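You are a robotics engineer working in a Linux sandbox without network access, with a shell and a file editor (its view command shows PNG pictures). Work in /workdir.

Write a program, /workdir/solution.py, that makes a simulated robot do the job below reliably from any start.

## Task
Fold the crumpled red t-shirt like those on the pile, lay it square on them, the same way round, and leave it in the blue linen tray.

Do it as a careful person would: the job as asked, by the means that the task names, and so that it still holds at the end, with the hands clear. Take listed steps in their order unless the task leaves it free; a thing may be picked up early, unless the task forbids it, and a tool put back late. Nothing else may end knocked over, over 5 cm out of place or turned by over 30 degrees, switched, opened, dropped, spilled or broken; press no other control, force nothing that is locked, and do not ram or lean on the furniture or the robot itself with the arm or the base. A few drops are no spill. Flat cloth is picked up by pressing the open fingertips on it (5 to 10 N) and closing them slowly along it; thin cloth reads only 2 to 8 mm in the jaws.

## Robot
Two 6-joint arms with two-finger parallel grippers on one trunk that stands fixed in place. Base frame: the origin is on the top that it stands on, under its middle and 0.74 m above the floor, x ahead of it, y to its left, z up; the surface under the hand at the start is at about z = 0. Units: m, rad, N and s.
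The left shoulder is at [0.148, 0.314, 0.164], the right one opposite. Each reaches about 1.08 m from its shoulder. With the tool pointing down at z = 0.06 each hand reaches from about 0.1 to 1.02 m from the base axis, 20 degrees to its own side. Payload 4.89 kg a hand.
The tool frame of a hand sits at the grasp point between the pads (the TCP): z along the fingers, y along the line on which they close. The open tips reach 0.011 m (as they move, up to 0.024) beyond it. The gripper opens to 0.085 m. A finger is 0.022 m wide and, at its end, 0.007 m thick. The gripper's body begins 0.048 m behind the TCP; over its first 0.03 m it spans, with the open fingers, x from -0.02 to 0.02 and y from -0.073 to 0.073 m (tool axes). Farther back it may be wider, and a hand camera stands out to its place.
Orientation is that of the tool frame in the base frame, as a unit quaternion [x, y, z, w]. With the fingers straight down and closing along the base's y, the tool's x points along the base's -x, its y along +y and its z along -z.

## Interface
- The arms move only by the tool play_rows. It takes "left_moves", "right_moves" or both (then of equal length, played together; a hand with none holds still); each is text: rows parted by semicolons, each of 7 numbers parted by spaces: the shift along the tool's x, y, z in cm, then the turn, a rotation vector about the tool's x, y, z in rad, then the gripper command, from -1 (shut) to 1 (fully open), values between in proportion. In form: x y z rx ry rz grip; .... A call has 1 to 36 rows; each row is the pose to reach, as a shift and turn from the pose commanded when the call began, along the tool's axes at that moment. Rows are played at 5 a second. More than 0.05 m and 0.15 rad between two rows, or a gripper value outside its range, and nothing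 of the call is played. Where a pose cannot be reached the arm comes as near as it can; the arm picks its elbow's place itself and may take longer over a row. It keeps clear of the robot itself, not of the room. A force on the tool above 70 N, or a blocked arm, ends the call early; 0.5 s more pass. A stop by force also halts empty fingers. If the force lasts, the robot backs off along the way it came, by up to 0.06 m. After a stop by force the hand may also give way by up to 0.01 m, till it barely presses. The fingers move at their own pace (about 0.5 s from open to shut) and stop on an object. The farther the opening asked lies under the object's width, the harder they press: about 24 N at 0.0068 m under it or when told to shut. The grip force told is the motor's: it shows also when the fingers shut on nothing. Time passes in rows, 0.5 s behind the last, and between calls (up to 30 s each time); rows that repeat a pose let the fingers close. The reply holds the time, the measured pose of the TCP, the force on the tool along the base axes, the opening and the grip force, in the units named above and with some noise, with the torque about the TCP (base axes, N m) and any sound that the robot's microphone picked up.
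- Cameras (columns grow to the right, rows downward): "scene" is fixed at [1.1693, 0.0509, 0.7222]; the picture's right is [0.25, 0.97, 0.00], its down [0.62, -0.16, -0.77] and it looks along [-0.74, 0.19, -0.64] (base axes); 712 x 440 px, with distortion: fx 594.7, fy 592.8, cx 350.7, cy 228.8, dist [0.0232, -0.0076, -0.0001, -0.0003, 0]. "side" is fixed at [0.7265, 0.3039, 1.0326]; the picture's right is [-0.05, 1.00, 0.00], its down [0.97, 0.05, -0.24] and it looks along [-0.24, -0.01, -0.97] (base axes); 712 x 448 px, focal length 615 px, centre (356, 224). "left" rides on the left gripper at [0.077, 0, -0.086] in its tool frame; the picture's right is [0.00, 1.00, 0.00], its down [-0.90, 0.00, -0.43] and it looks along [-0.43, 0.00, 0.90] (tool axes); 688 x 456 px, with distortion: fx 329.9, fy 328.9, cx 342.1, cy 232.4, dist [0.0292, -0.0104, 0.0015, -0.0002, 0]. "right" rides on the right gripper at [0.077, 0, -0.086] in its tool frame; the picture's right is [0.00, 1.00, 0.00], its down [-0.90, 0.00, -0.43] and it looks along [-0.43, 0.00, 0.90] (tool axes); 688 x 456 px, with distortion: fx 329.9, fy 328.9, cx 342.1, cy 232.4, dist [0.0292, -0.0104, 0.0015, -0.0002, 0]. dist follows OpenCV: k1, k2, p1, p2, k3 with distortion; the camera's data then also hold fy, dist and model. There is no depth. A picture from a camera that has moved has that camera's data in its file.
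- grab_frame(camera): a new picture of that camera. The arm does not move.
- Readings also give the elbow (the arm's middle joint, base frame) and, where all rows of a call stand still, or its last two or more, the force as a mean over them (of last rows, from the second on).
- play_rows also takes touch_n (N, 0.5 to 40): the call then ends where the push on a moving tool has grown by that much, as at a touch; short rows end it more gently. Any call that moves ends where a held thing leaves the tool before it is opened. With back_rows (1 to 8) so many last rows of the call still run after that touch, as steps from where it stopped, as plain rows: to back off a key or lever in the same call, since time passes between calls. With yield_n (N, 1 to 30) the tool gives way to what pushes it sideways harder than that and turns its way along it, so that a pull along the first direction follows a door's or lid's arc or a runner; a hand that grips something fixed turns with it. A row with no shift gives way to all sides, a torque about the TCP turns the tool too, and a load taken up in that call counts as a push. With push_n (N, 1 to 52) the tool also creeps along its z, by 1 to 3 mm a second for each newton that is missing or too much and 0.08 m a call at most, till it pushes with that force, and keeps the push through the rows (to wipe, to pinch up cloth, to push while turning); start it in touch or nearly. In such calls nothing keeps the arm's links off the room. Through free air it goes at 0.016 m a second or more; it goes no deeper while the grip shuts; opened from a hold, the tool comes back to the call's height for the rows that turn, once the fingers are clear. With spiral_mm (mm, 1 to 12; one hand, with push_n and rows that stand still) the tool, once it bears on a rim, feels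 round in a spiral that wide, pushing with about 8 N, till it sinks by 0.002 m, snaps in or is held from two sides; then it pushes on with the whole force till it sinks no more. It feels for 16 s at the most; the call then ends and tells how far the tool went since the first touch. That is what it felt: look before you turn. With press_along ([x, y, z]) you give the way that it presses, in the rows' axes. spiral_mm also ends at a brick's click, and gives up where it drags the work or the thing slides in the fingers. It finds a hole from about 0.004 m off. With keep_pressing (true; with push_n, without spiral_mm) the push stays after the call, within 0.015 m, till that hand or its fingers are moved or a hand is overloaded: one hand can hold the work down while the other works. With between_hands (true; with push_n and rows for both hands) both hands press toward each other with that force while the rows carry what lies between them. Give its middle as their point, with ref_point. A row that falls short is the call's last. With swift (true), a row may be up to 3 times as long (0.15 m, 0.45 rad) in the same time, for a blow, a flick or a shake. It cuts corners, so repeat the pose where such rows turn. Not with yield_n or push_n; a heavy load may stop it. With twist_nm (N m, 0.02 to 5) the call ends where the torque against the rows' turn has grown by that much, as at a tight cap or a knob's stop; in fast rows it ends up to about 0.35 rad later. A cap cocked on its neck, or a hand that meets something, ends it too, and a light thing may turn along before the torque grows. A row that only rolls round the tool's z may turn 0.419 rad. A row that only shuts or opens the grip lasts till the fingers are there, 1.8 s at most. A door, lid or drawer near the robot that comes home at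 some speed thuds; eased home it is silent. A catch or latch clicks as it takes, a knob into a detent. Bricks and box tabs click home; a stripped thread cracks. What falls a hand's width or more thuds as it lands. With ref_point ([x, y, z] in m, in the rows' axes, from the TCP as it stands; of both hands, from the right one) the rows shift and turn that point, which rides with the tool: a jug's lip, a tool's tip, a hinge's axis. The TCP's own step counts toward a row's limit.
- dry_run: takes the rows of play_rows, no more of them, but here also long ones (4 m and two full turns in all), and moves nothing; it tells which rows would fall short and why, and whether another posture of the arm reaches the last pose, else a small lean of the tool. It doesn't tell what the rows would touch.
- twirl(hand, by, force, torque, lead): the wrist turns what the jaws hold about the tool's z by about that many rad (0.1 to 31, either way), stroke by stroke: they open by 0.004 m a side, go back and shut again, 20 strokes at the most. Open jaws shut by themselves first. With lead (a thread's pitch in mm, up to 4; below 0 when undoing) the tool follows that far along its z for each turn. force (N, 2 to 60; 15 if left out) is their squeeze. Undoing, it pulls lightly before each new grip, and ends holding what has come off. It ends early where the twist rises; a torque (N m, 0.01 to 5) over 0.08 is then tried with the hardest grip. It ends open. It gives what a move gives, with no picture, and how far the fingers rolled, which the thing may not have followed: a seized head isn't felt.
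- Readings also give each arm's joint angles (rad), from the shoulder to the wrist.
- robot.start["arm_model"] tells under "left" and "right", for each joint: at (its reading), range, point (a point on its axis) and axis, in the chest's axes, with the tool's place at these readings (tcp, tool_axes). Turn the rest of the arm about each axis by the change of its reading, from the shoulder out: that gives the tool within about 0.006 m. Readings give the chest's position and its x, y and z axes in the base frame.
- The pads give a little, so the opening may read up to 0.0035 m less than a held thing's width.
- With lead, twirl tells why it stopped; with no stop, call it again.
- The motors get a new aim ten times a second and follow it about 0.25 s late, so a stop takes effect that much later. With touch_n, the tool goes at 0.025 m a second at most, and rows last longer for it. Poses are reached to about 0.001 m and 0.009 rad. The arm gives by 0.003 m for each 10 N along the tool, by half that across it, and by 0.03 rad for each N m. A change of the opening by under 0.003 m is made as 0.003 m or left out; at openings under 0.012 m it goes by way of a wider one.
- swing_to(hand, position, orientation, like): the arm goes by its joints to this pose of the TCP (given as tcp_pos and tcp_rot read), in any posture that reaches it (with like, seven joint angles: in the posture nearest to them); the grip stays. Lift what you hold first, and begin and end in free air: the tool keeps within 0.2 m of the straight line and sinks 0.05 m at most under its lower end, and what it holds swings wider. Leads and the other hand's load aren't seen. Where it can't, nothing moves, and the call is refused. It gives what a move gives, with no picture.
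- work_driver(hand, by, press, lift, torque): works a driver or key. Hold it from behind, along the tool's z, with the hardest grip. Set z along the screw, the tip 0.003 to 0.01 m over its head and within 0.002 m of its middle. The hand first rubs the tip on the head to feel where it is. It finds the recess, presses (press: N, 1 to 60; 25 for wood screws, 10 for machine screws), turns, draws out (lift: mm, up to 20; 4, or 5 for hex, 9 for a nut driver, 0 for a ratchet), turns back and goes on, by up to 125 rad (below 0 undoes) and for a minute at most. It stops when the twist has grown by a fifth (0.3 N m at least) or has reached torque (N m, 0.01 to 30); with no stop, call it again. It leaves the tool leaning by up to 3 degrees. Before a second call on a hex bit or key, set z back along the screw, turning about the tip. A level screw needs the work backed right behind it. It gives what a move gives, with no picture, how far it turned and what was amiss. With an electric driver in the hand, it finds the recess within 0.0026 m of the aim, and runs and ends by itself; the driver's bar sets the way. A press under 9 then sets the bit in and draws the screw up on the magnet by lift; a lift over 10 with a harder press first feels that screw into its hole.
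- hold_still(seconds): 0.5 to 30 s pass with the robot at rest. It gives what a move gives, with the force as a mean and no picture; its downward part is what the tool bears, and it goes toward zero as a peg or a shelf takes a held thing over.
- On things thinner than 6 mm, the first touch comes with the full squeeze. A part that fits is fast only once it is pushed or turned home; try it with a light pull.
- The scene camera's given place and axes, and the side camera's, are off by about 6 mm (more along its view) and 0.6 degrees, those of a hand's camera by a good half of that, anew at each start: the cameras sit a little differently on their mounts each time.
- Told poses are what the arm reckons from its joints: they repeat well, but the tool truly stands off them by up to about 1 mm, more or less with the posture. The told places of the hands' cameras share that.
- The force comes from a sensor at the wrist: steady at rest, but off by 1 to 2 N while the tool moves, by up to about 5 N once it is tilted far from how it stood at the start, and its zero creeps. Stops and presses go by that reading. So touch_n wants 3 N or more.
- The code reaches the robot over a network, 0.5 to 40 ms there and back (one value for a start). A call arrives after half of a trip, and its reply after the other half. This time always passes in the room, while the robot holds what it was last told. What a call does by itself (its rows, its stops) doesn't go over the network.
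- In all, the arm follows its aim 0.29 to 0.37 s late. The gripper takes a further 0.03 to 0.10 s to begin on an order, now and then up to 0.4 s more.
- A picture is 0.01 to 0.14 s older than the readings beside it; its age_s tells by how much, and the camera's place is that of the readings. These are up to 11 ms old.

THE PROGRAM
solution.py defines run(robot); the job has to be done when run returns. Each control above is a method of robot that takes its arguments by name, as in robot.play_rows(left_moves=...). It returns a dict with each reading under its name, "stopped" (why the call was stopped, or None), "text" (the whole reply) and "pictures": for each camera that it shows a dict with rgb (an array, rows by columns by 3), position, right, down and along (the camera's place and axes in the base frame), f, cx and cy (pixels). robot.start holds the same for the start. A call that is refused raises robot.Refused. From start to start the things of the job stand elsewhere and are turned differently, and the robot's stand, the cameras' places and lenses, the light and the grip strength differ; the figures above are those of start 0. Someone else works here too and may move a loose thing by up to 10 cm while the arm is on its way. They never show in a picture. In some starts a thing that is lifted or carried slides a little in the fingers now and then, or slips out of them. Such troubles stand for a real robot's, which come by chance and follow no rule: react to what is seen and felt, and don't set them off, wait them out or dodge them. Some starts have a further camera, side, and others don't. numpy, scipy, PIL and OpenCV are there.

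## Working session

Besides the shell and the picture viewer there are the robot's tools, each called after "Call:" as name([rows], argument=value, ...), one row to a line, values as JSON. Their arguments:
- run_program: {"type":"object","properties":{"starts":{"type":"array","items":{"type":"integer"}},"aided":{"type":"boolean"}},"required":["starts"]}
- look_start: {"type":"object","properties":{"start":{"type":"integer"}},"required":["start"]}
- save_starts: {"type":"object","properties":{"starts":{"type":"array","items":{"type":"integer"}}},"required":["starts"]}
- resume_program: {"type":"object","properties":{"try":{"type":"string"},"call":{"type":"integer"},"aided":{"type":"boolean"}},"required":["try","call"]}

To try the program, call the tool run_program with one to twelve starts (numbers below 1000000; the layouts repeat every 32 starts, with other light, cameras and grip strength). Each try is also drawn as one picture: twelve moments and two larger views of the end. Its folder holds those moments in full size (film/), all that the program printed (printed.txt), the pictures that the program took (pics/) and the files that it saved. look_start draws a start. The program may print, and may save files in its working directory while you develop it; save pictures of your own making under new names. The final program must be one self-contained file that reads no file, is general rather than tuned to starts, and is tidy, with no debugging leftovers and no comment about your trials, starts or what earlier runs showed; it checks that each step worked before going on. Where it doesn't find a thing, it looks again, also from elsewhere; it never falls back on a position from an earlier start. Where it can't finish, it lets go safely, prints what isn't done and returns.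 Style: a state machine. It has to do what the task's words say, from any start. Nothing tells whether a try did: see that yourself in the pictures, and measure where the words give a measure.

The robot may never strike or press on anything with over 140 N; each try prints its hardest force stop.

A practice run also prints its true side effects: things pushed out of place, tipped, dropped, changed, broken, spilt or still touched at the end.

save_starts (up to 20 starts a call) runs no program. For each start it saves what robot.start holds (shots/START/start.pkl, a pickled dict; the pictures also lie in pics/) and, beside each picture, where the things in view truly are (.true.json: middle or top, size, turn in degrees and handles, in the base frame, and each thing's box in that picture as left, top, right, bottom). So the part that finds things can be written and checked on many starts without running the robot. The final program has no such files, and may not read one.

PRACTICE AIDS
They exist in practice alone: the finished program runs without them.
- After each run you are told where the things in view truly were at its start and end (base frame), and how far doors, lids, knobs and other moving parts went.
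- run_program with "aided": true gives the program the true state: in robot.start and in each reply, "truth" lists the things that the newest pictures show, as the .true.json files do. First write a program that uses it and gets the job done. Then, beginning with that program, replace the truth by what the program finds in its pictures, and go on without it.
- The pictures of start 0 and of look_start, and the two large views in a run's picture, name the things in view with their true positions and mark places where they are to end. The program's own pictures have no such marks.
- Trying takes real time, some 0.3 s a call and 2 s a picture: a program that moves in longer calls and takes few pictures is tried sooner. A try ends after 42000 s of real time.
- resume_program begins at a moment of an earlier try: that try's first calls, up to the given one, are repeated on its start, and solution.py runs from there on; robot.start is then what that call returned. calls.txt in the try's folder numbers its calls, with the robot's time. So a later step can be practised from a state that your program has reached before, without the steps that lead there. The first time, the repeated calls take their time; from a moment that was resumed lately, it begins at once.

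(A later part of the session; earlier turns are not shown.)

```bash
cd /workdir; cat src/a_arms.py
```

```text
"""Fold the crumpled red t-shirt and lay it square on the pile in the linen tray.

The shirt is spread by holding it at two corners and drawing it over the table until it lies flat
on its face. One side is folded in and the hem is brought up to the shoulders. Lifted by the folded
side, it is then let down on the pile in a zigzag that tucks the other side under. Every state
begins with a look, and whatever goes wrong leads back to spreading.
"""
import copy
import itertools
import math
from collections import namedtuple
from functools import partial

import cv2
import numpy as np
from scipy.optimize import minimize
from scipy.spatial.transform import Rotation

PI = math.pi


class Trouble(Exception):
    """A step did not do what it should."""


class Unseen(Trouble):
    """A thing is not in the pictures."""


class NoWay(Trouble):
    """The arms cannot make a move."""


# ---------------------------------------------------------------- plane geometry

def unit(angle):
    return np.stack([np.cos(angle), np.sin(angle)], -1)


def bearing(vector):
    return np.arctan2(vector[..., 1], vector[..., 0])


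def length(vector):
    return np.linalg.norm(vector, axis=-1)


def wrap(angle, middle=0.0):
    return (angle - middle + PI) % (2 * PI) - PI + middle


class Frame:
    """A place and heading on the table, or an array of them."""

    def __init__(self, origin, angle):
        self.origin, self.angle = np.asarray(origin, float), angle
        self.x, self.y = unit(angle), unit(angle + PI / 2)

    def world(self, points):
        points = np.asarray(points, float)
        return self.origin + points[..., :1] * self.x + points[..., 1:2] * self.y

    def local(self, points):
        offset = np.asarray(points, float)[..., :2] - self.origin
        return np.stack([(offset * self.x).sum(-1), (offset * self.y).sum(-1)], -1)

    def moved(self, shift):
        return Frame(self.world(shift), self.angle)


def outside_box(points, half):
    """Signed distance from a box that is centred on the origin."""
    excess = np.abs(points) - half
    return length(np.maximum(excess, 0)) + np.minimum(excess.max(-1), 0)


# ---------------------------------------------------------------- the things of the job

TRAY_HALF = np.array([0.195, 0.16])
TRAY_RIM = 0.009
PILE_HALF = np.array([0.186, 0.143])
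PILE_TOP = 0.043
COUNTER_TOP, CLUTTER_TOP = 0.125, 0.4


def off_robot(points):
    """How far points on the table are from the feet of the robot's mast and arms."""
    return np.min([length(points) - 0.05] + [length(points - base[:2]) - 0.08 for base in BASES.values()], 0)


class Room:
    """What the arms have to keep clear of. The tray's x points away from the collars."""

    def __init__(self, cameras):
        self.cameras = np.array(cameras).reshape(-1, 3)
        self.table = self.table_half = self.tray = None
        self.slack = 0.0

    def for_pushing(self):
        """The same room for a hand that has to touch the tray and come close to the counter."""
        room = copy.copy(self)
        room.tray, room.slack = None, 0.035
        return room

    def on_table(self, points):
        return -outside_box(self.table.local(points), self.table_half)

    def off_tray(self, points):
        return outside_box(self.tray.local(points), TRAY_HALF)

    def off_counter(self, points):
        """How far points are from the table's left edge, where a counter adjoins."""
        return self.table_half[1] - self.table.local(points)[..., 1]

    def free(self, points):
        """How far points lie inside the bare part of the table."""
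        return np.min([self.on_table(points), self.off_tray(points), off_robot(points)], 0)

    def clearance(self, centres, radii):
        x, y, z = np.moveaxis(centres, -1, 0)
        gaps = [z, np.hypot(x + 0.1 * z, y) - 0.045]
        gaps += [length(centres - camera) - 0.07 for camera in self.cameras]
        if self.tray is not None:
            gaps.append(np.hypot(np.maximum(self.off_tray(centres) + 0.012, 0), np.maximum(z - PILE_TOP, 0)))
        if self.table is not None:
            beside = self.off_counter(centres)
            gaps += [np.maximum(beside + self.slack, z - COUNTER_TOP), np.maximum(beside + 0.08, z - CLUTTER_TOP)]
        return np.min(gaps, 0) - radii


# ---------------------------------------------------------------- the arms

HANDS = ("left", "right")
OTHER = {"left": "right", "right": "left"}
BASES = {"left": np.array([0.06, 0.42, 0.164]), "right": np.array([0.06, -0.42, 0.164])}
UP = np.array([0.0, 0.0, 1.0])
DOWN = Rotation.from_quat([0, 1, 0, 0])
FINGERTIP = 0.022
OPEN, WIDE, AJAR, NARROW, SHUT = 1.0, 0.4, 0.0, -0.45, -1.0

# A pose is the fingertips' place, the hand's heading, its lean along and across that, and the grip.
YAW, PITCH, ROLL, GRIP = 3, 4, 5, 6
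ANY_LEAN = np.array([lean for lean in itertools.product(np.arange(-4, 5) * 0.3, repeat=2)
                     if math.hypot(*lean) < 1.3])
BOTH_TIPS_DOWN = np.array([(pitch, 0.0) for pitch in np.arange(-5, 6) * 0.2])

# An aim that rests has its lowest fingertip at the point's height, however the hand leans.
Aim = namedtuple("Aim", "point yaw grip leans rests", defaults=[ANY_LEAN, False])
Step = namedtuple("Step", "speed aims pause", defaults=[0.0])
Leg = namedtuple("Leg", "poses seconds")

GRIPPER = np.array([[0, 0, -0.07], [0, 0.045, -0.05], [0, -0.045, -0.05], [0.077, 0, -0.09],
                    [0, 0.02, -0.005], [0, -0.02, -0.005]])
RADII = np.repeat([0.075, 0.06, 0.065, 0.048, 0.046, 0.035, 0.028, 0.016], [2, 6, 2, 10, 6, 1, 3, 2])
MOVING = slice(5, -2)


def attitude(poses):
    zero = np.zeros(len(poses))
    turn = Rotation.from_rotvec(np.c_[zero, zero, poses[:, YAW]])
    return turn * Rotation.from_rotvec(np.c_[poses[:, ROLL], -poses[:, PITCH], zero]) * DOWN


def fingertips(poses):
    """The two outer corners at the end of each finger, for each pose."""
    half = 0.007 + 0.02125 * (poses[:, GRIP] + 1)
    ahead = np.interp(poses[:, GRIP], [-1, 0, 0.4, 0.65, 1], [0.024, 0.022, 0.0186, 0.0158, 0.011]) - FINGERTIP
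    corners = np.stack([np.c_[x + 0 * half, y * half, ahead] for y in (1, -1) for x in (0.011, -0.011)], 1)
    return poses[:, None, :3] + corners @ attitude(poses).as_matrix().transpose(0, 2, 1)


def aimed(aim):
    """The poses that serve an aim, one for each of its leans."""
    count = len(aim.leans)
    poses = np.c_[np.tile([*aim.point, aim.yaw], (count, 1)), aim.leans, np.full(count, aim.grip)]
    if aim.rests:
        poses[:, 2] += aim.point[2] - fingertips(poses)[..., 2].min(1)
    return poses


def arm_shape(hand, poses):
    """Centres of the spheres that cover the arm, and its leeway at each of its limits (1 is ample)."""
    axes = attitude(poses).as_matrix()
    along, base, inward = axes[:, :, 2], BASES[hand], 1 if hand == "right" else -1
    tcp = poses[:, :3] - FINGERTIP * along - base
    wrist = tcp - 0.242 * along
    radius = np.maximum(length(wrist[:, :2]), 0.134)
    azimuth = bearing(wrist) - inward * np.arcsin(0.1333 / radius)
    ahead = np.c_[unit(azimuth), 0 * azimuth]
    normal = np.cross(UP, ahead)
    link = np.cross(along, normal)
    spread = length(link)
    link /= spread[:, None] + 1e-9
    offset = inward * normal
    forearm = wrist - 0.0997 * link - 0.1333 * offset
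    span = length(forearm)
    bend = np.arccos(np.clip((span ** 2 - 0.425 ** 2 - 0.3922 ** 2) / (2 * 0.425 * 0.3922), -1, 1))
    lift = (np.arctan2((forearm * ahead).sum(1), forearm[:, 2])
            - np.arctan2(0.3922 * np.sin(bend), 0.425 + 0.3922 * np.cos(bend)))
    elbow = 0.425 * (np.sin(lift)[:, None] * ahead + np.cos(lift)[:, None] * UP)
    roll = wrap(np.arctan2((axes[:, :, 1] * link).sum(1), -(axes[:, :, 0] * link).sum(1)), azimuth - poses[:, YAW])
    links = [(0 * offset - 0.1 * UP, 0 * offset, 2), (0.138 * offset, elbow + 0.138 * offset, 6),
             (elbow + 0.07 * offset, elbow, 2), (0.85 * elbow + 0.15 * forearm, forearm, 7),
             (forearm + 0.045 * offset, forearm + 0.133 * offset, 3), (wrist - 0.05 * link, wrist, 2),
             (wrist + 0.04 * along, wrist + 0.15 * along, 4)]
    centres = [np.linspace(start, end, count, axis=1) for start, end, count in links]
    centres.append(tcp[:, None] + GRIPPER @ axes.transpose(0, 2, 1))
    centres = np.concatenate(centres, 1)
    itself = length(centres[:, -10:, None] - centres[:, None, :6]) - RADII[-10:, None] - RADII[:6]
    leeway = [(0.808 - span) / 0.04, (span - 0.2) / 0.06, (radius - 0.235) / 0.04, (spread - 0.3) / 0.2,
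              (2.9 - np.abs(roll)) / 0.4, (itself.min((1, 2)) - 0.03) / 0.04]
    return centres + base, np.stack(leeway, 1)


def arm_gaps(left, right):
    """The least gap between every one of some shapes of the left arm and of the right one."""
    a, b = (shapes.reshape(-1, 3).astype(np.float32) for shapes in (left, right))
    distance = np.sqrt(np.maximum((a * a).sum(1)[:, None] + (b * b).sum(1) - 2 * a @ b.T, 0))
    distance = distance.reshape(len(left), len(RADII), len(right), len(RADII))
    return ((distance - RADII.astype(np.float32)).min(3) - RADII[:, None]).min(1)


def strain(leeway):
    return np.where(leeway < 0, np.inf, 2 * np.clip(1 - leeway, 0, 1) ** 2)


def cheapest(costs, changes):
    """Dynamic programming over a chain of choices; changes holds one matrix for each axis of a cost."""
    totals = [costs[0]]
    for cost, change in zip(costs[1:], changes):
        total = totals[-1]
        for matrix in change:
            total = (total[..., None] + matrix.reshape(len(matrix), *[1] * (total.ndim - 1), -1)).min(0)
        totals.append(total + cost)
    picks = [np.unravel_index(totals[-1].argmin(), totals[-1].shape)]
    for total, change in zip(totals[-2::-1], changes[::-1]):
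        total = total + sum(np.ix_(*[matrix[:, k] for matrix, k in zip(change, picks[-1])]))
        picks.append(np.unravel_index(total.argmin(), total.shape))
    return totals[-1].min(), picks[::-1]


class Course:
    """The leans open to one hand along a chain of aims."""

    def __init__(self, hand, aims, room, extra):
        poses = [aimed(aim) for aim in aims]
        stacked = np.vstack(poses)
        shapes, leeway = arm_shape(hand, stacked)
        gap = room.clearance(shapes[:, MOVING], RADII[MOVING]).min(1)
        cost = strain(leeway).sum(1) + 0.3 * strain(gap / 0.015) + 0.5 * length(stacked[:, PITCH:GRIP]) ** 2
        cost[0] = extra
        cuts = np.cumsum([len(p) for p in poses])[:-1]
        keep = [np.isfinite(c) for c in np.split(cost, cuts)]
        self.cost = np.inf
        if all(k.any() for k in keep):
            self.poses, self.shapes, self.costs = ([part[k] for part, k in zip(np.split(whole, cuts), keep)]
                                                   for whole in (stacked, shapes, cost))
            self.changes = [0.25 * length(a[:, None, PITCH:GRIP] - b[:, PITCH:GRIP]) ** 2
                            / (length(a[0, :3] - b[0, :3]) + 0.003) for a, b in zip(self.poses, self.poses[1:])]
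            self.cost = cheapest(self.costs, [[c] for c in self.changes])[0]


class Arms:
    """Plans and plays moves of both hands."""

    def __init__(self, robot, room):
        self.robot, self.room = robot, room
        self.pose, self.holding = {}, set()
        self.read(robot.start)

    def read(self, reply):
        self.reply = reply
        for hand in HANDS:
            turn = Rotation.from_quat(reply[hand + "_tcp_rot"])
            point = np.array(reply[hand + "_tcp_pos"]) + turn.apply(FINGERTIP * UP)
            _, _, z, w = (turn * DOWN.inv()).as_quat()
            last = self.pose.get(hand, [0, 0, 0, bearing(point - BASES[hand]), 0, 0, OPEN])
            yaw = wrap(2 * math.atan2(z, w), last[YAW])
            roll, pitch, _ = (Rotation.from_rotvec(-yaw * UP) * turn * DOWN.inv()).as_rotvec()
            self.pose[hand] = np.array([*point, yaw, -pitch, roll, last[GRIP]])

    def point(self, hand):
        return self.pose[hand][:3].copy()

    def gap(self, hand):
        return self.reply[hand + "_finger_gap"]

    def lowest(self, hand):
        return fingertips(self.pose[hand][None])[0, :, 2].min()

    def backward(self, hand, distance):
        return attitude(self.pose[hand][None]).apply(-distance * UP)[0]

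    def here(self, hand, shift=(0, 0, 0), grip=None):
        pose = self.pose[hand]
        return Aim(pose[:3] + shift, pose[YAW], pose[GRIP] if grip is None else grip, pose[None, PITCH:GRIP])

    def plan(self, *legs, twists=(0.0,), period=PI, loose=(), room=None):
        """Chooses the leans for legs of steps and returns the cost and the legs to follow.

        A hand that holds nothing, or is named as loose, may have one of the twists and any number of
        periods added to its yaws. The others keep the twist that they have toward their first aim.
        """
        steps = [step for leg in legs for step in leg]
        ends = {}
        for hand in HANDS:
            pose = self.pose[hand]
            ends[hand] = [Aim(pose[:3], pose[YAW], pose[GRIP], pose[None, PITCH:GRIP])]
            for step in steps:
                ends[hand].append(step.aims.get(hand, ends[hand][-1]))
        counts = [max(math.ceil(max(length(np.subtract(aims[k + 1].point, aims[k].point)) / 0.14,
                                    3 if k == 0 else abs(aims[k + 1].yaw - aims[k].yaw) / 0.6, 1))
                      for aims in ends.values()) for k in range(len(steps))]
        bound = self.holding - set(loose)
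        options = [self.courses(hand, ends[hand], counts, twists, period, hand in bound, room or self.room)
                   for hand in HANDS]
        best = (np.inf,)
        for left, right in sorted(itertools.product(*options), key=lambda pair: pair[0].cost + pair[1].cost)[:12]:
            if left.cost + right.cost > best[0] - 1:
                break
            costs = [a[:, None] + b + 2 * strain((arm_gaps(p, q) - 0.01) / 0.05) if k else a[:, None] + b
                     for k, (a, b, p, q) in enumerate(zip(left.costs, right.costs, left.shapes, right.shapes))]
            cost, picks = cheapest(costs, list(zip(left.changes, right.changes)))
            if cost < best[0]:
                best = cost, np.array([[p[i], q[j]] for p, q, (i, j) in zip(left.poses, right.poses, picks)])
        if len(best) == 1:
            raise NoWay("the arms cannot make the move")
        return best[0], self.timed(best[1], legs, counts)

    @staticmethod
    def courses(hand, ends, counts, twists, period, bound, room):
        moved = [aim is not ends[0] for aim in ends]
        if not any(moved):
            turns = [(0.0, 0.0)]
        else:
            first = ends[moved.index(True)]
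            if bound:
                turns = [(ends[0].yaw - first.yaw, 0.0)]
            else:
                middle = bearing(np.asarray(first.point) - BASES[hand])
                turns = [(twist + k * period, 2 * abs(twist) + 0.3 * abs(first.yaw + twist + k * period - ends[0].yaw))
                         for twist in twists for k in range(-4, 5)
                         if abs(first.yaw + twist + k * period - middle) < 3.2]
        found = []
        for turn, extra in turns:
            turned = [aim._replace(yaw=aim.yaw + turn, leans=aim.leans * (-1) ** round(turn / PI)) if flag else aim
                      for aim, flag in zip(ends, moved)]
            chain = turned[:1]
            for a, b, count in zip(turned, turned[1:], counts):
                far = length(np.subtract(a.point, b.point)) > 0.06 or abs(a.yaw - b.yaw) > 0.3
                for share in np.arange(1, count) / count:
                    point, yaw = (np.multiply(p, 1 - share) + np.multiply(q, share) for p, q in zip(a[:2], b[:2]))
                    chain.append(Aim(point, yaw, b.grip, np.vstack([ANY_LEAN] * int(far) + [a.leans[:1], b.leans])))
                chain.append(b)
            found.append(Course(hand, chain, room, extra))
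        return [course for course in found if course.cost < np.inf]

    @staticmethod
    def timed(nodes, legs, counts):
        done, counts, result = 0, iter(counts), []
        for leg in legs:
            poses, seconds = [nodes[done]], [0.0]
            for step in leg:
                for _ in range(next(counts)):
                    done += 1
                    change = nodes[done] - poses[-1]
                    turn = length(change[:, YAW:GRIP]).max()
                    seconds.append(max(length(change[:, :3]).max() / step.speed, turn / 1.4, 0.01))
                    poses.append(nodes[done])
                if step.pause:
                    poses.append(poses[-1])
                    seconds.append(step.pause)
            result.append(Leg(np.array(poses), np.cumsum(seconds)))
        return result

    def follow(self, leg, **options):
        count = math.ceil(leg.seconds[-1] / 0.2)
        times = np.arange(1, count + 1) / count * leg.seconds[-1]
        nodes = np.array([[self.pose[hand] for hand in HANDS], *leg.poses[1:]]).reshape(len(leg.poses), -1)
        rows = np.array([np.interp(times, leg.seconds, column) for column in nodes.T]).T.reshape(count, 2, -1)
        shapes = [arm_shape(hand, rows[:, k])[0] for k, hand in enumerate(HANDS)]
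        if np.diag(arm_gaps(*shapes)).min() < -0.005:
            raise NoWay("the arms would meet")
        for first in range(0, count, 36):
            stopped = self.play({hand: rows[first:first + 36, k] for k, hand in enumerate(HANDS)}, **options)
            if stopped:
                return stopped
        if max(length(self.point(hand) - rows[-1, k, :3]) for k, hand in enumerate(HANDS)) > 0.02:
            raise Trouble("an arm fell short")
        return None

    def go(self, *steps, **options):
        self.follow(self.plan(steps, **options)[1][0])

    def play(self, rows, **options):
        """Plays rows of poses for some hands; returns why a touch ended them, if one did."""
        for hand, poses in rows.items():
            poses = np.vstack([self.pose[hand], poses])
            turns = attitude(poses)
            tcp = poses[:, :3] - turns.apply(FINGERTIP * UP)
            back = turns[0].inv()
            table = np.c_[100 * back.apply(tcp - tcp[0]), (back * turns).as_rotvec(), poses[:, GRIP].clip(-1, 1)]
            options[hand + "_moves"] = "; ".join(" ".join(f"{v:.4f}" for v in row) for row in table[1:])
            if length(np.diff(tcp, axis=0)).max() > 0.049 or (turns[:-1].inv() * turns[1:]).magnitude().max() > 0.145:
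                options["swift"] = True
        try:
            reply = self.robot.play_rows(**options)
        except self.robot.Refused as refusal:
            raise NoWay(f"a move was refused: {refusal}") from refusal
        for hand, poses in rows.items():
            self.pose[hand] = poses[-1]
        self.read(reply)
        lost = {hand for hand in self.holding if self.gap(hand) < 0.0012}
        self.holding -= lost
        if lost:
            raise Trouble("the cloth slipped out of the " + " and the ".join(sorted(lost)) + " hand")
        if reply["stopped"] and ("touch_n" not in options or "limit" in reply["stopped"]):
            raise Trouble(reply["stopped"])
        return reply["stopped"]

    def still(self, hands, grips, rises=0.0):
        """Rows that work the fingers and at most draw the hands back a little."""
        rows = {hand: np.tile(self.pose[hand], (len(grips), 1)) for hand in hands}
        for hand, poses in rows.items():
            poses[:, GRIP] = grips
            poses[:, :3] += np.outer(rises, self.backward(hand, 1))
        return rows

    def closing(self, hand, press):
        """Rows that shut a resting hand while its lowest fingertip goes on pressing.

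        Where the fingers stand at different heights, the upper one keeps its place and the lower one sweeps up to it.
        """
        grips = np.r_[np.linspace(self.pose[hand][GRIP], -0.6, 4 + int(self.pose[hand][GRIP] > 0.2) * 2), SHUT, SHUT]
        poses = self.still([hand], grips)[hand]
        tips = fingertips(poses)
        upper = tips[:, tips[0, :, 2].argmax()]
        if np.ptp(tips[0, ::2, 2]) > 0.01:
            poses[:, :2] += upper[0, :2] - upper[:, :2]
            poses[1:-1, GRIP] = grips[:-2]
        lowest = tips[..., 2].min(1)
        poses[:, 2] += lowest[0] - lowest + np.clip(0.0003 * (self.reply[hand + "_force"][2] - press), -0.002, 0.01)
        return poses

    def pinch(self, hands, press=7):
        """Closes fingers that rest on the cloth; those that catch nothing try again, feeling for the pressure."""
        self.play({hand: self.closing(hand, press) for hand in hands})
        for again in (True, False):
            self.holding |= {hand for hand in hands if self.gap(hand) > 0.0014}
            hands = [hand for hand in hands if hand not in self.holding]
            if not hands:
                return
            if again:
                self.play(self.still(hands, [AJAR] * 3, [0.008, 0.008, 0]))
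                self.play(self.still(hands, [AJAR] * 3 + [SHUT]), push_n=7)
        raise Trouble("a pinch caught no cloth")

    def release(self, hands=HANDS, rise=0.11):
        """Opens the fingers and draws them clear."""
        self.holding -= set(hands)
        self.play(self.still(hands, [AJAR] * 5, rise * np.array([0, 0.04, 0.27, 0.64, 1])))
```

```bash
cd /workdir; cat src/b_eyes.py; cat src/dev.py
```

```text
# ---------------------------------------------------------------- seeing

CELL = 0.0025
CORNER = np.array([-0.4, -0.85])
GRID = CORNER + CELL * np.stack(np.meshgrid(np.arange(620), np.arange(760), indexing="ij"), -1).astype(np.float32)
FINGER = np.array([[x, y, z] for x in (-0.017, 0.017)
                   for y, z in [(0.038, 0.016), (0.06, 0.016), (0.03, -0.05), (0.09, -0.025), (0.09, -0.05)]])


def project(picture, points):
    offset = points - np.float32(picture["position"])
    x, y, depth = (offset @ np.float32(picture[axis]) for axis in ("right", "down", "along"))
    x, y = x / np.maximum(depth, 1e-3), y / np.maximum(depth, 1e-3)
    k1, k2, p1, p2, k3 = np.float32(picture.get("dist", [0] * 5))
    r2 = np.minimum(x * x + y * y, 3)
    gain = 1 + r2 * (k1 + r2 * (k2 + r2 * k3))
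    x, y = (x * gain + np.clip(2 * p1 * x * y + p2 * (r2 + 2 * x * x), -0.1, 0.1),
            y * gain + np.clip(2 * p2 * x * y + p1 * (r2 + 2 * y * y), -0.1, 0.1))
    return np.stack([picture["f"] * x + picture["cx"], picture.get("fy", picture["f"]) * y + picture["cy"]], -1), depth


def sample(image, points, blank=0):
    """Values of a map of the table at points."""
    cells = ((np.asarray(points) - CORNER) / CELL).astype(np.float32)
    rows = cells.reshape(-1, cells.shape[-2] if cells.ndim > 1 else 1, 2)
    values = cv2.remap(image.astype(np.float32, copy=False), rows[..., 1], rows[..., 0], cv2.INTER_LINEAR,
                       borderValue=blank)
    return values.reshape(cells.shape[:-1])


def disc(radius):
    size = 2 * round(radius / CELL) + 1
    return cv2.getStructuringElement(cv2.MORPH_ELLIPSE, (size, size))


def morph(mask, operation, radius):
    return cv2.morphologyEx(mask.astype(np.uint8), operation, disc(radius)) > 0


def distance_to(mask):
    return cv2.distanceTransform((~mask).astype(np.uint8), cv2.DIST_L2, 5) * CELL


def signed_distance(outline):
    """A map of how far inside an outline each place is."""
    mask = np.zeros(GRID.shape[:2], np.uint8)
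    cv2.fillPoly(mask, [((outline - CORNER) / CELL)[:, ::-1].round().astype(np.int32)], 1)
    return distance_to(mask == 0) - distance_to(mask > 0)


def largest(mask):
    """The largest patch of a mask, with its holes filled."""
    patch = np.zeros(mask.shape, np.uint8)
    rings, _ = cv2.findContours(mask.astype(np.uint8), cv2.RETR_EXTERNAL, cv2.CHAIN_APPROX_NONE)
    if rings:
        cv2.drawContours(patch, [max(rings, key=cv2.contourArea)], 0, 1, -1)
    return patch > 0


def area(mask):
    return mask.sum() * CELL ** 2


def box(half):
    return np.array([[1, 1], [-1, 1], [-1, -1], [1, -1]]) * half


def inner_points(outline, step):
    """A lattice of points that fills an outline."""
    low, high = outline.min(0), outline.max(0)
    counts = np.ceil((high - low) / step)
    axes = [a + (np.arange(n) + 0.5) / n * (b - a) for a, b, n in zip(low, high, counts)]
    ring = outline.astype(np.float32)
    return np.array([p for p in itertools.product(*axes) if cv2.pointPolygonTest(ring, p, False) > 0])


def rim_points(outline, step):
    """Points all along an outline."""
    return np.vstack([np.linspace(a, b, math.ceil(length(b - a) / step), endpoint=False)
                      for a, b in zip(outline, np.roll(outline, -1, 0))])


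def cover_points(outline):
    return np.vstack([inner_points(outline, 0.07), rim_points(outline, 0.05)])


def fit(points, evidence, guesses, blur=0.006):
    """The frame, at or near one of the guesses, in which the points gather the most evidence."""
    coarse, fine = (cv2.GaussianBlur(evidence.astype(np.float32), (0, 0), width / CELL) for width in (0.02, blur))

    def descend(image, start, reach):
        return minimize(lambda p: -sample(image, Frame(p[:2], p[2]).world(points)).mean(), start, method="Nelder-Mead",
                        options=dict(initial_simplex=start + reach * np.diag([1, 1, 3, 0])[:, :3],
                                     xatol=reach / 30, fatol=1, maxfev=150))

    rough = sorted((descend(coarse, np.r_[g.origin, g.angle], 0.04) for g in guesses), key=lambda r: r.fun)
    best = min((descend(fine, r.x, 0.012) for r in rough[:3]), key=lambda r: r.fun)
    return Frame(best.x[:2], best.x[2])


class View:
    """A hand camera's picture in colours relative to the table's, and the part that the robot leaves clear."""

    def __init__(self, picture, hand, arms):
        self.picture = picture
        rgb = cv2.GaussianBlur(picture["rgb"].astype(np.float32), (0, 0), 0.7)
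        clear = np.ones(rgb.shape[:2], np.uint8)
        for arm in HANDS:
            spheres = arm_shape(arm, arms.pose[arm][None])[0][0][:-10 if arm == hand else None]
            pixels, depth = project(picture, spheres)
            for (u, v), z, radius in zip(pixels, depth, RADII):
                if z > 0.07:
                    stretch = math.hypot(picture["f"], u - picture["cx"], v - picture["cy"])
                    if stretch < 2.2 * picture["f"]:
                        cv2.circle(clear, (int(u), int(v)), int(stretch * (radius + 0.012) / z), 0, -1)
        turn = attitude(arms.pose[hand][None])[0]
        for side in (1, -1):
            corners = arms.point(hand) + turn.apply(FINGER * [1, side, 1] - FINGERTIP * UP)
            cv2.fillConvexPoly(clear, cv2.convexHull(project(picture, corners)[0].astype(np.int32)), 0)
        pixels = rgb[clear > 0][::7]
        low, high = np.percentile(pixels.min(1), [80, 95])
        white = pixels[(pixels.min(1) >= low) & (pixels.min(1) <= high)].mean(0)
        self.layers = np.dstack([rgb / white, clear]).astype(np.float32)

    def from_above(self, height):
        pixels, depth = project(self.picture, np.dstack([GRID, np.full(GRID.shape[:2], height, np.float32)]))
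        layers = cv2.remap(self.layers, pixels.astype(np.float32), None, cv2.INTER_LINEAR)
        return layers[..., :3], (layers[..., 3] > 0.99) & (depth > 0.05)


class Plan:
    """What some views show of a level plane, as maps."""

    def __init__(self, views, height):
        shape = GRID.shape[:2]
        self.seen, self.blue, self.yellow, unlike = (np.zeros(shape, bool) for _ in range(4))
        self.light = np.zeros(shape, np.float32)
        for view in views:
            colour, clear = view.from_above(height)
            r, g, b = np.moveaxis(colour, -1, 0)
            self.seen |= clear
            self.blue |= clear & (b - r > 0.35 * b + 0.03) & (b > 1.2 * g)
            yellow = clear & (r - b > 0.4 * r + 0.1) & (g > 0.68 * r)
            self.yellow |= yellow
            unlike |= clear & ~yellow & (r - (g + b) / 2 < 0.22 * r + 0.015)
            self.light = np.maximum(self.light, colour.min(-1) * clear)
        self.red = morph(self.seen & ~unlike, cv2.MORPH_OPEN, 0.003)
        self.yellow = morph(self.yellow, cv2.MORPH_OPEN, 0.005)


def find_tray(views, last=None):
    """The tray's frame: blue along its rim, red inside and nothing of either around it."""
    plan = Plan(views, TRAY_RIM)
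    rim = plan.blue & (distance_to(plan.red) < 0.04) & (distance_to(plan.light > 0.6) < 0.04)
    patch = largest(morph(rim, cv2.MORPH_DILATE, 0.04)) & rim
    if area(patch) < (0.003 if last is None else 0.0002):
        raise Unseen("the tray is not in sight")
    near = np.minimum(distance_to(patch), distance_to(plan.yellow & (distance_to(patch) < 0.25))) < 0.2
    if last is not None:
        near |= outside_box(last.local(GRID), TRAY_HALF) < 0.02
    pile = plan.red & near
    evidence = 2.0 * (plan.blue | plan.yellow) + 0.3 * pile - (plan.seen & ~plan.blue & ~pile)
    guesses = [Frame(GRID[mask].mean(0), angle) for mask in (patch, pile, plan.yellow & near) if mask.any()
               for angle in np.arange(4) * PI / 4]
    if last is not None:
        guesses = [last] + [guess for guess in guesses if length(guess.origin - last.origin) < 0.13]
    tray = fit(inner_points(box(TRAY_HALF), 0.008), evidence, guesses, 0.004)
    return tray, sample(plan.seen, tray.world(inner_points(box(TRAY_HALF + 0.02), 0.02))).mean()


def tray_strays(views, room):
    """Whether the tray's rim shows beside the place where it was last seen."""
    beside = np.abs(room.off_tray(GRID) - 0.075) < 0.055
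    return area(Plan(views, TRAY_RIM).blue & beside & (room.free(GRID) > 0.01)) > 0.0006


def find_pile(views, tray):
    """The frame of the pile's top shirt, whose x points away from the collar."""
    plan = Plan(views, PILE_TOP)
    top = largest(plan.red & (outside_box(tray.local(GRID), TRAY_HALF) < 0.02))
    points = inner_points(PILE_OUTLINE, 0.006)
    return fit(points, 2.0 * top - plan.seen, [tray, Frame(tray.origin, tray.angle + PI)], 0.004)


def packet_flaws(views, pile):
    """How the shirt on the pile differs from those under it, each as a share of what is allowed."""
    plan = Plan(views, PILE_TOP + 0.012)
    local = pile.local(GRID)
    outside = outside_box(local, PILE_HALF)
    top = largest(morph(plan.red & (outside < 0.06), cv2.MORPH_OPEN, 0.005))
    mark = plan.yellow & top
    if not 0.6 < area(mark) / PRINT_AREA < 1.4:
        return {"print hidden": np.inf}
    along, across = np.abs(local[mark].mean(0) - PILE_PRINT)
    return {"sticking out": outside[top].max() / 0.018, "off the middle": across / 0.02, "too far along": along / 0.03}


def find_table(views, tray):
    """The table's frame and half size, from the straight lines where its pale top ends."""
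    plan = Plan(views, 0.0)
    light = cv2.GaussianBlur(plan.light, (0, 0), 1.5)
    slope = np.dstack(np.gradient(light))
    plain = morph(plan.seen & ~plan.red & ~plan.blue, cv2.MORPH_ERODE, 0.012)
    edge = plain & (length(slope) > 0.022) & (light > 0.5) & (outside_box(tray.local(GRID), TRAY_HALF) > 0.005)
    points, outward, weight = GRID[edge], bearing(-slope[edge]), length(slope[edge])
    pale = GRID[largest(morph(light > 0.65, cv2.MORPH_OPEN, 0.02))]
    best = (-1,)
    for angle in tray.angle + np.arange(-0.3, 0.3, 0.01):
        score, limits = 0, []
        for normal in angle + np.arange(4) * PI / 2:
            facing = np.abs(wrap(outward - normal)) < 0.35
            least = max(tray.origin @ unit(normal) + 0.14, *(base[:2] @ unit(normal) + 0.04 for base in BASES.values()))
            votes, bins = np.histogram(points[facing] @ unit(normal), np.arange(least, 1.2, 0.004),
                                       weights=weight[facing])
            votes = np.convolve(votes, [1, 2, 1], "same")
            score += votes.max()
            limits.append(bins[votes.argmax()] + 0.002 if votes.max() > 15 else None)
        best = max(best, (score, angle, limits))
    _, angle, limits = best
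    far, left, near, right = (limit or np.percentile(pale @ unit(angle + k * PI / 2), 99.5)
                              for k, limit in enumerate(limits))
    return Frame([0, 0], angle).moved([(far - near) / 2, (left - right) / 2]), np.array([far + near, left + right]) / 2


def symmetric(half):
    return np.vstack([half, np.flip(half, 0) * [1, -1]])


# The flat shirt: x from the hem toward the collar, y to the left of that.
HALF_OUTLINE = np.array([(0, 0.233), (0.406, 0.24), (0.387, 0.292), (0.503, 0.375), (0.603, 0.208), (0.65, 0.075),
                         (0.632, 0.03)])
OUTLINE = symmetric(HALF_OUTLINE)
COVER = cover_points(OUTLINE)
INSIDE = signed_distance(OUTLINE)
SHIRT_LENGTH, SHOULDER = OUTLINE[:, 0].max(), 0.625
SIDE_FOLD = PILE_HALF[1]
PILE_OUTLINE = symmetric(np.array([PILE_HALF, (-0.15, 0.143), (-0.186, 0.073), (-0.172, 0.03)]))
# The points to take the shirt by, by kind and side: the place and the way that it faces.
CORNERS = {(kind, side): (place * np.array([1, side]), side * way) for side in (1, -1) for kind, place, way in
           [("hem", HALF_OUTLINE[0], 0.75 * PI), ("sleeve", HALF_OUTLINE[3], 0.435 * PI), ("shoulder", (0.585, 0.238), 0.54)]}
BODY_RIM = np.array([(x, y) for x, y in rim_points(OUTLINE, 0.05) if x < 0.37 or abs(y) < 0.17])
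PRINT, PILE_PRINT, PRINT_AREA = np.array([0.465, 0.0]), np.array([0.012, 0.0]), 0.0028
COLLAR = np.array([0.636, 0.0])
INSET = 0.02
HOLDS = [place - INSET * unit(bearing(place - COVER.mean(0))) for place in rim_points(OUTLINE, 0.035)]


def folded_outline(side, hem):
    """The outline with one side folded in, from the collar to a line across the body."""
    rest = OUTLINE[5:] * [1, side]
    rest[-1, 0] = hem
    return np.vstack([[(hem, side * SIDE_FOLD), (SHOULDER, side * SIDE_FOLD)], rest])


def fallen(outline, side):
    """An outline whose sleeve on one side has fallen over."""
    return outline[side * outline[:, 1] < 0.25]


def grasp_place(corner):
    place, way = CORNERS[corner]
    return place - INSET * unit(way)


class Cloth:
    """The loose shirt as it lies on the table."""

    def __init__(self, views, room):
        plan = Plan(views, 0.006)
        self.bare = (room.on_table(GRID) > 0.005) & (room.off_tray(GRID) > 0.01)
        self.known = plan.seen & self.bare
        red = morph(plan.red & (room.on_table(GRID) > -0.02) & (room.off_tray(GRID) > 0.01), cv2.MORPH_CLOSE, 0.003)
        self.mask = largest(red)
        self.area = area(self.mask)
        if self.area < 0.004:
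            raise Unseen("the shirt is not in sight")
        self.print = plan.yellow & self.mask
        self.face_up = area(self.print) > 0.001
        self.lettered = area(morph(self.mask, cv2.MORPH_ERODE, 0.04) & ~plan.red & (plan.light > 0.45)) > 0.00015
        self.centre = GRID[self.mask].mean(0)
        self.clear = self.known & ~self.mask
        self.hidden = area(morph(self.mask, cv2.MORPH_DILATE, 0.01) & self.bare & ~plan.seen)
        rim = self.mask & ~morph(self.mask, cv2.MORPH_ERODE, CELL) & (distance_to(self.clear) < 0.006)
        self.rim = GRID[rim].astype(float)
        self.evidence = 1.0 * self.mask - self.clear

    def match(self, outlines, angles):
        """The frame in which one of some outlines covers the cloth best, and their intersection over union."""
        found = []
        for outline in outlines:
            points = inner_points(outline, 0.01)
            middle = points.mean(0)
            frame = fit(points - middle, self.evidence, [Frame(self.centre, angle) for angle in angles]).moved(-middle)
            size = cv2.contourArea(outline.astype(np.float32))
            both, bare = (sample(mask, frame.world(points)).mean() * size for mask in (self.mask, self.clear))
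            found.append((frame, both / (area(self.mask & self.known) + bare)))
        return max(found, key=lambda pair: pair[1])

    def align(self, frame, points):
        """The frame near a given one that puts the collar and the sides on the cloth's rim, and how far points are from it."""
        distance = np.abs(distance_to(self.mask) - distance_to(~self.mask))
        middle = PRINT
        frame = fit(BODY_RIM[BODY_RIM[:, 0] > 0.1] - middle, np.exp(-distance / 0.015) * self.known, [frame.moved(middle)], CELL).moved(-middle)
        places = frame.world(points)
        return frame, np.where(sample(self.known, places) > 0.5, sample(distance, places), np.nan)

    def doubled(self, ends):
< truncated lines 310-312 >
...me on the flat shirt and on the table, and
        how much of each layer is gathered in pleats along it.
        """
        line = Frame(ends.mean(0), bearing(ends[1] - ends[0]))
        line = Frame(line.origin, line.angle + PI * (line.local(self.centre)[1] < 0))
        points = GRID[::5, ::5][(self.mask | self.clear & (distance_to(self.mask) < 0.2))[::5, ::5]]
        mask = sample(self.mask, points) > 0.5

        def frames(held, change):
            return (Frame(held.world([0, change[0]]), held.angle + change[1]),
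                    Frame(line.world(change[2:4]), line.angle + change[4]), abs(change[5]))

        def misfit(change, held):
            held, fold, pleats = frames(held, change)
            local = fold.local(points)
            depth = np.maximum(*(sample(INSIDE, held.world((local + [0, pleats]) * [1, flip]), -1) for flip in (1, -1)))
            cover = np.clip(0.5 + np.minimum(depth, local[:, 1]) / 0.03, 0, 1)
            return (3 * np.sum((change * [1, 0.3, 1, 0.5, 0.3, 0.7]) ** 2)
                    - cover[mask].sum() / (mask.sum() + cover[~mask].sum()))

        start, span = np.array([0, 0, 0, -0.02, 0, 0.05]), min(length(ends[1] - ends[0]), 0.75)
        holds = [Frame((p + q) / 2, bearing(q - p)) for p, q in itertools.permutations(HOLDS, 2)
                 if p[1] > 0 and abs(length(q - p) - span) < 0.035]
        simplex = start + np.diag([0.03, 0.08, 0.03, 0.03, 0.08, 0.04, 0])[:, :6]
        fits = [(minimize(misfit, start, (held,), "Nelder-Mead", options=dict(initial_simplex=simplex, maxfev=170)), held)
                for held in sorted(holds, key=lambda held: misfit(start, held))[:8]]
        if not fits:
            return 0, None, None, 0
        best, held = min(fits, key=lambda pair: pair[0].fun)
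        return (-best.fun, *frames(held, best.x))

    def as_laid(self, ends):
        """Places for the fingers on the corners that lie open after the shirt was laid down doubled."""
        likeness, held, fold, pleats = self.doubled(ends)
        if likeness < 0.72:
            return {}
        mirror = int(np.sign(held.local(PRINT)[1]))
        grasps = {}
        for (kind, side), (place, way) in CORNERS.items():
            x, y = held.local(place)
            point = fold.world([x, max(abs(y) - pleats, 0)])
            if abs(y) > pleats + 0.05 and sample(INSIDE, held.world([x, -y]), -1) < -0.02:
                grasps[kind, side * mirror] = self.grasp_near(point, fold.angle + np.sign(y) * (way - held.angle), 0.09)
            elif length(ends - point).min() < 0.1:
                end = ends[length(ends - point).argmin()]
                grasps[kind, side * mirror] = self.grasp_near(end, bearing(end - ends.mean(0)), 0.09)
        return grasps

    def grasp_near(self, place, way, radius=0.06):
        """A place for the fingers just inside the cloth's point that sticks out that way near a place."""
        near = self.rim[length(self.rim - place) < radius]
        if not len(near):
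            return None
        tip = near[((near - place) @ unit(way) - 0.25 * length(near - place)).argmax()]
        inward = GRID[self.mask & (length(GRID - tip) < 0.04)].mean(0) - tip
        return tip + INSET * inward / length(inward)

    def tips(self):
        """Points of the outline with the way that they point, those that stick out the most first."""
        core = morph(self.mask, cv2.MORPH_OPEN, 0.0225)
        height = sample(distance_to(core if core.any() else self.mask) * (distance_to(self.print) > 0.06), self.rim)
        found = []
        for k in np.argsort(-height):
            if all(length(self.rim[k] - place) > 0.06 for place, _ in found):
                inward = GRID[self.mask & (length(GRID - self.rim[k]) < 0.04)].mean(0) - self.rim[k]
                found.append((self.rim[k], bearing(-inward)))
            if len(found) == 6:
                break
        return found

    def edge(self, frame, start, way):
        """How far the cloth goes from a point of a frame along a direction of it, over a strip some centimetres wide."""
        along = np.arange(0, 0.5, CELL / 2)
        across = np.array([-way[1], way[0]]) * np.linspace(-0.015, 0.015, 5)[:, None, None]
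        inside = sample(self.mask, frame.world(np.add(start, along[:, None] * way + across))) > 0.5
        return np.median(along[inside.argmin(1)])

    def straightened(self, frame, side):
        """The frame, turned about the collar, in which one side of the flat shirt is as far out as it should be."""
        excess = self.edge(frame, (0.3, 0), (0, side)) - HALF_OUTLINE[0, 1]
        return Frame(frame.world(COLLAR), frame.angle - side * math.atan2(excess, COLLAR[0] - 0.3)).moved(-COLLAR)

    def squared(self, frame, side, stations):
        """The frame, near a given one, that fits the crease of a folded side and the collar's top."""
        slope, width = np.polyfit(stations, [self.edge(frame, (x, 0), (0, side)) for x in stations], 1)
        frame = Frame(frame.world([0, side * (width - SIDE_FOLD)]), frame.angle + side * math.atan(slope))
        top = 0.55 + max(self.edge(frame, (0.55, y), (1, 0)) for y in (0.08, 0.06, -0.06, -0.08))
        return frame.moved([top - SHIRT_LENGTH, 0])


# ================================================================ development wrapper
import time as _time, pickle as _pickle, os as _os, traceback as _tb
DEV = dict(stop=None, resume=None, max_miss=1, states=30)
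class _Log:
    f=None; n=0; t0=_time.time(); dir='.'; robot=None; calls=0; clock=0
def _say(*a):
    m=' '.join(str(x) for x in a)
    if _Log.f is None: _Log.f=open(_Log.dir+'/log.txt','a')
    _Log.f.write(f'{_time.time()-_Log.t0:5.0f}s t={_Log.clock:5.1f} #{_Log.calls} {m}\n'); _Log.f.flush()
def _r(v,n=3): return np.round(np.asarray(v,float),n).tolist()
def _fr(f): return f'({f.origin[0]:.3f},{f.origin[1]:.3f},{math.degrees(f.angle):.1f})'
class _Spy:
    def __init__(s,r): s.r=r; s.start=r.start; s.Refused=r.Refused
    def __getattr__(s,name):
        def call(**k):
            o=getattr(s.r,name)(**k); _Log.calls+=1; _Log.clock=o.get('clock',_Log.clock)
            if name!='grab_frame':
                m=name[:4]+' '+','.join(a for a in k if 'moves' not in a and a!='swift')
                for h in HANDS: m+=f" | {_r(o[h+'_tcp_pos'])} F{_r(o[h+'_force'],1)} g{o[h+'_finger_gap']}"
                if o['stopped']: m+=' STOP '+o['stopped'][:80]
                for l in o['text'].split('\n'):
                    if 'reach' in l or 'sound' in l or 'heard' in l: m+='\n      ! '+l[:220]
                _say(' ',m)
                if DEV.get('film') and name=='play_rows' and min(o['left_finger_gap'],o['right_finger_gap'])<0.02 and 'push_n' not in k:
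                    f=s.r.grab_frame(camera='scene'); _Log.calls+=1; cv2.imwrite(f"{_Log.dir}/c{_Log.calls:03d}_{_last.get('state','')}.jpg",(255*(f['pictures']['scene']['rgb'][:,:,::-1]/255.)**0.7).astype(np.uint8),[1,85])
            for t in o.get('truth',None) or []:
                if name=='grab_frame' and t['name']=='red staff t-shirt': _last['truth']=t
                if name=='grab_frame' and t['name']=='red staff t-shirt' and 'neck' in t and t['neck']!=getattr(s,'neck',0): s.neck=t['neck']; _say('    truth open',t['lies_open'],'neck',t['neck'],'own',t['own_corners'],'top',t['top_z']); _last.get('state')=='check' and _say('    TRUTH',[x for x in o['truth'] if 'shirt' in x['name']])
            return o
        return call
def _px(p): return ((np.asarray(p)[...,:2]-CORNER)/CELL)[...,::-1].round().astype(np.int32)
_last={}
def _show(tag,views=None,z=0.006,lines=(),dots=(),mask=None):
    views=views or _last['views']; im=np.zeros((*GRID.shape[:2],3),np.float32); n=np.zeros(GRID.shape[:2],np.float32)
    for v in views: c,k=v.from_above(z); im+=c*k[...,None]; n+=k
    im=(np.clip(im/np.maximum(n,1)[...,None]*0.9,0,1)**0.75*255).astype(np.uint8)
    if mask is not None: cv2.drawContours(im,cv2.findContours(mask.astype(np.uint8),0,1)[0],-1,(255,255,0),1)
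    for l in lines: cv2.polylines(im,[_px(l)],True,(0,255,255),1)
    for d in dots:
        if d is not None: cv2.circle(im,tuple(map(int,_px(d))),3,(0,255,0),-1)
    im=np.ascontiguousarray(im[::-1,::-1][70:520,100:660]); cv2.putText(im,tag,(4,16),0,0.55,(255,128,0),2); _Log.n+=1
    cv2.imwrite(f'{_Log.dir}/d{_Log.n:02d}_{tag.split()[0]}.jpg',im[:,:,::-1],[1,88])
def _wrap(owner,name,after):
    f=getattr(owner,name) if not isinstance(owner,dict) else owner[name]
    def g(*a,**k):
        o=f(*a,**k); after(o,*a,**k); return o
    g.__name__=name
    if isinstance(owner,dict): owner[name]=g
    else: setattr(owner,name,g)
def _cloth(o,s,views,room): _last.update(views=list(views),cloth=s,room=room,lines=[],dots=[],tag=''); _say(f'  cloth area {s.area:.3f} hidden {s.hidden:.4f} up {s.face_up} letters {s.lettered} at {_r(s.centre)}')
def _match(o,s,outline,angles): _last['lines'].append(o[0].world(outline[0])); _last['tag']+=f' {o[1]:.2f}'; _say(f'  match {_fr(o[0])} iou {o[1]:.3f}')
def _laid(o,s,ends): _last['dots']+=list(o.values()); _say('  as_laid',{k:v is not None and _r(v) for k,v in o.items()})
def _flush(tag):
    if _last.get('cloth') is not None and _last.get('tag') is not None:
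        r=_last['room']; _show(tag+_last['tag'],lines=_last['lines']+[r.table.world(box(r.table_half)),r.tray.world(box(TRAY_HALF))],dots=_last['dots'],mask=_last['cloth'].mask); _last['tag']=None
def _pinch(s,hands,*a,**k):
    if _last.get('dots') is not None: _last['dots']+=[s.point(h) for h in hands]
    _flush(_last.get('state','')); return _pinch0(s,hands,*a,**k)
_pinch0=Arms.pinch; Arms.pinch=_pinch
_c0=Cloth.__init__
def _c1(s,*a): _flush(_last.get('state','')) if _last.get('lines') else None; _c0(s,*a); _cloth(None,s,*a)
Cloth.__init__=_c1
def _tagged(f):
    def g(*a,**k):
        if _last.get('tag') is None: _last['tag']=''
        return f(*a,**k)
    return g
def _dbl(o,s,ends):
    _say(f'  doubled iou {o[0]:.3f} pleats {o[3]:.3f}')
    if o[1] is not None: _last['tag']+=f' d{o[0]:.2f}'; q=o[1].local(np.vstack([np.linspace(a,b,8) for a,b in zip(OUTLINE,np.roll(OUTLINE,-1,0))])); q[:,1]=np.maximum(abs(q[:,1])-o[3],0); _last['lines']=[o[2].world(q)]
_wrap(Cloth,'doubled',_tagged(_dbl)); _wrap(Cloth,'match',_tagged(_match)); _wrap(Cloth,'as_laid',_laid)
_wrap(Cloth,'align',_tagged(lambda o,s,f,p:(_last['lines'].append(o[0].world(p)),_say(f'  align {_fr(o[0])} mm',np.nan_to_num(o[1]*1000,nan=-1).round().astype(int).tolist())))); _wrap(Cloth,'edge',lambda o,s,f,p,w:_say(f'  edge from {_r(p)} way {w}: {o:.3f}'))
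_wrap(Cloth,'squared',_tagged(lambda o,s,f,sd,st:(_last['lines'].append(o.world(folded_outline(sd,0 if st[0]<0.2 else WAIST))),_say(f'  squared {_fr(o)} side {sd}'))))
_wrap(Cloth,'straightened',lambda o,s,f,sd:_say(f'  straight {_fr(o)} side {sd}')); _wrap(globals(),'packet_flaws',lambda o,v,p:_say('  flaws',{k:round(float(x),2) for k,x in o.items()})); _wrap(globals(),'tray_strays',lambda o,v,r:o and _say('  TRAY STRAYS'))
_wrap(globals(),'find_tray',lambda o,v,*a:_say('  tray',_fr(o[0]),f'seen {o[1]:.2f}'))
_wrap(globals(),'find_pile',lambda o,v,t:(_say('  pile',_fr(o)),_show('pile',v,PILE_TOP,[o.world(PILE_OUTLINE)])))
_wrap(globals(),'find_table',lambda o,v,t:(_say('  table',_fr(o[0]),_r(o[1])),_show('table',v,0,[o[0].world(box(o[1])),t.world(box(TRAY_HALF))])))
def _looked(o,*a,**k):
    _last.update(seen=o)
    if DEV.get('raw') and _last.get('state') in('survey','fold_hem','measure','check','finish','fetch_tray'):
        for i,v in enumerate(o):
            n=f"{_Log.dir}/r{_Log.calls:03d}_{_last['state']}{i}"; cv2.imwrite(n+'.jpg',v.picture['rgb'][:,:,::-1],[1,95]); _pickle.dump(({k:x for k,x in v.picture.items() if k!='rgb'},cv2.imencode('.png',v.layers[...,3].astype(np.uint8))[1]),open(n+'.pkl','wb'))
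_wrap(Job,'look',_looked)
_lb0=Job.left_behind
def _lb(s):
    _last['truth']=None; _V=View.__init__; got=[]
    def v(o,*a): _V(o,*a); got.append(o)
    View.__init__=v; r=_lb0(s); View.__init__=_V; spot=s.shirt.world(box([0.04,0.02])+[0.56,s.side*0.11])
    _show('peel',got,0.006,[spot,s.shirt.world(folded_outline(s.side,WAIST))]); n=f"{_Log.dir}/r{_Log.calls:03d}_peel0"; cv2.imwrite(n+'.jpg',got[0].picture['rgb'][:,:,::-1],[1,95])
    _pickle.dump(({k:x for k,x in got[0].picture.items() if k!='rgb'},cv2.imencode('.png',got[0].layers[...,3].astype(np.uint8))[1]),open(n+'.pkl','wb'))
    t=_last['truth']; _say('  left_behind',r,'scoop',BITE,TILT,SWEEP,'truth',t and t.get('neck'))
    if r and DEV.get('scoops'): globals().update(zip(('BITE','TILT','SWEEP'),DEV['scoops'][s.scoops%len(DEV['scoops'])]))
    return r
Job.left_behind=_lb
def print(*a):
    import sys; e=sys.exc_info()[1]; _say('TROUBLE',*a)
    if e is not None and not isinstance(e,Trouble): _say(_tb.format_exc())
def run(robot):
    robot=_Spy(robot); job=Job(robot); state=job.survey
    if DEV['resume']:
        c=np.array(robot.start['left_tcp_pos']+robot.start['right_tcp_pos']); import glob
        S=[_pickle.load(open(f,'rb')) for p in DEV['resume'] for f in glob.glob(p)]; S=min(S,key=lambda d:np.abs(d['at']-c).max())
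        F=lambda v:Frame(*v[1:]) if isinstance(v,tuple) and v[:1]==('F',) else v
        job.__dict__.update({k:F(v) for k,v in S['job'].items()}); job.room.__dict__.update({k:F(v) for k,v in S['room'].items()})
        job.arms.pose=S['pose']; job.arms.holding=S['holding']; job.arms.read(robot.start); job.restart=job.assess; state=getattr(job,S['state']); _Log.calls=S['calls']
        if S['cloth']: job.cloth=Cloth.__new__(Cloth); job.cloth.__dict__.update(S['cloth']); job.cloth.evidence=1.0*job.cloth.mask-job.cloth.clear
    DEV.get('setup',lambda j:None)(job); seen=set()
    for _ in range(DEV['states']):
        name=state.__name__; _say('STATE',name); _last['state']=name
        P=lambda d:{k:('F',v.origin,v.angle) if isinstance(v,Frame) else v for k,v in d.items() if k not in('robot','room','arms','cloth','finals','option','restart','tried')}
        o=job.arms.reply
        _pickle.dump(dict(at=np.array(list(o['left_tcp_pos'])+list(o['right_tcp_pos'])),job=P(job.__dict__),room=P(job.room.__dict__),pose=job.arms.pose,holding=job.arms.holding,state=name,calls=_Log.calls,
                          cloth=job.cloth and {k:v for k,v in job.cloth.__dict__.items() if k!='evidence'}),open(f'{_Log.dir}/s{_Log.calls:03d}_{name}.pkl','wb'))
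        if name==DEV['stop'] or _Log.clock>DEV.get('tmax',1e9) and name in('pull_out','trail','spread','recover'): break
        if name==DEV.get('stop2') and name in seen: break
        seen.add(name); m=job.misses; state=job.step(state)
        if name=='check':
            _show('check',_last['seen'],0.06,[job.pile.world(PILE_OUTLINE)])
            if DEV.get('redo') and state==job.finish and DEV['redo'](job,robot): job.undone['folded']='x'; job.restart=job.assess; state=job.take_back; DEV.update(redo=None,stop='pull_out')
        if state is None or job.misses>DEV['max_miss']: break
    _flush('end'); _say('END'); _Log.f.close(); _Log.f=None
```

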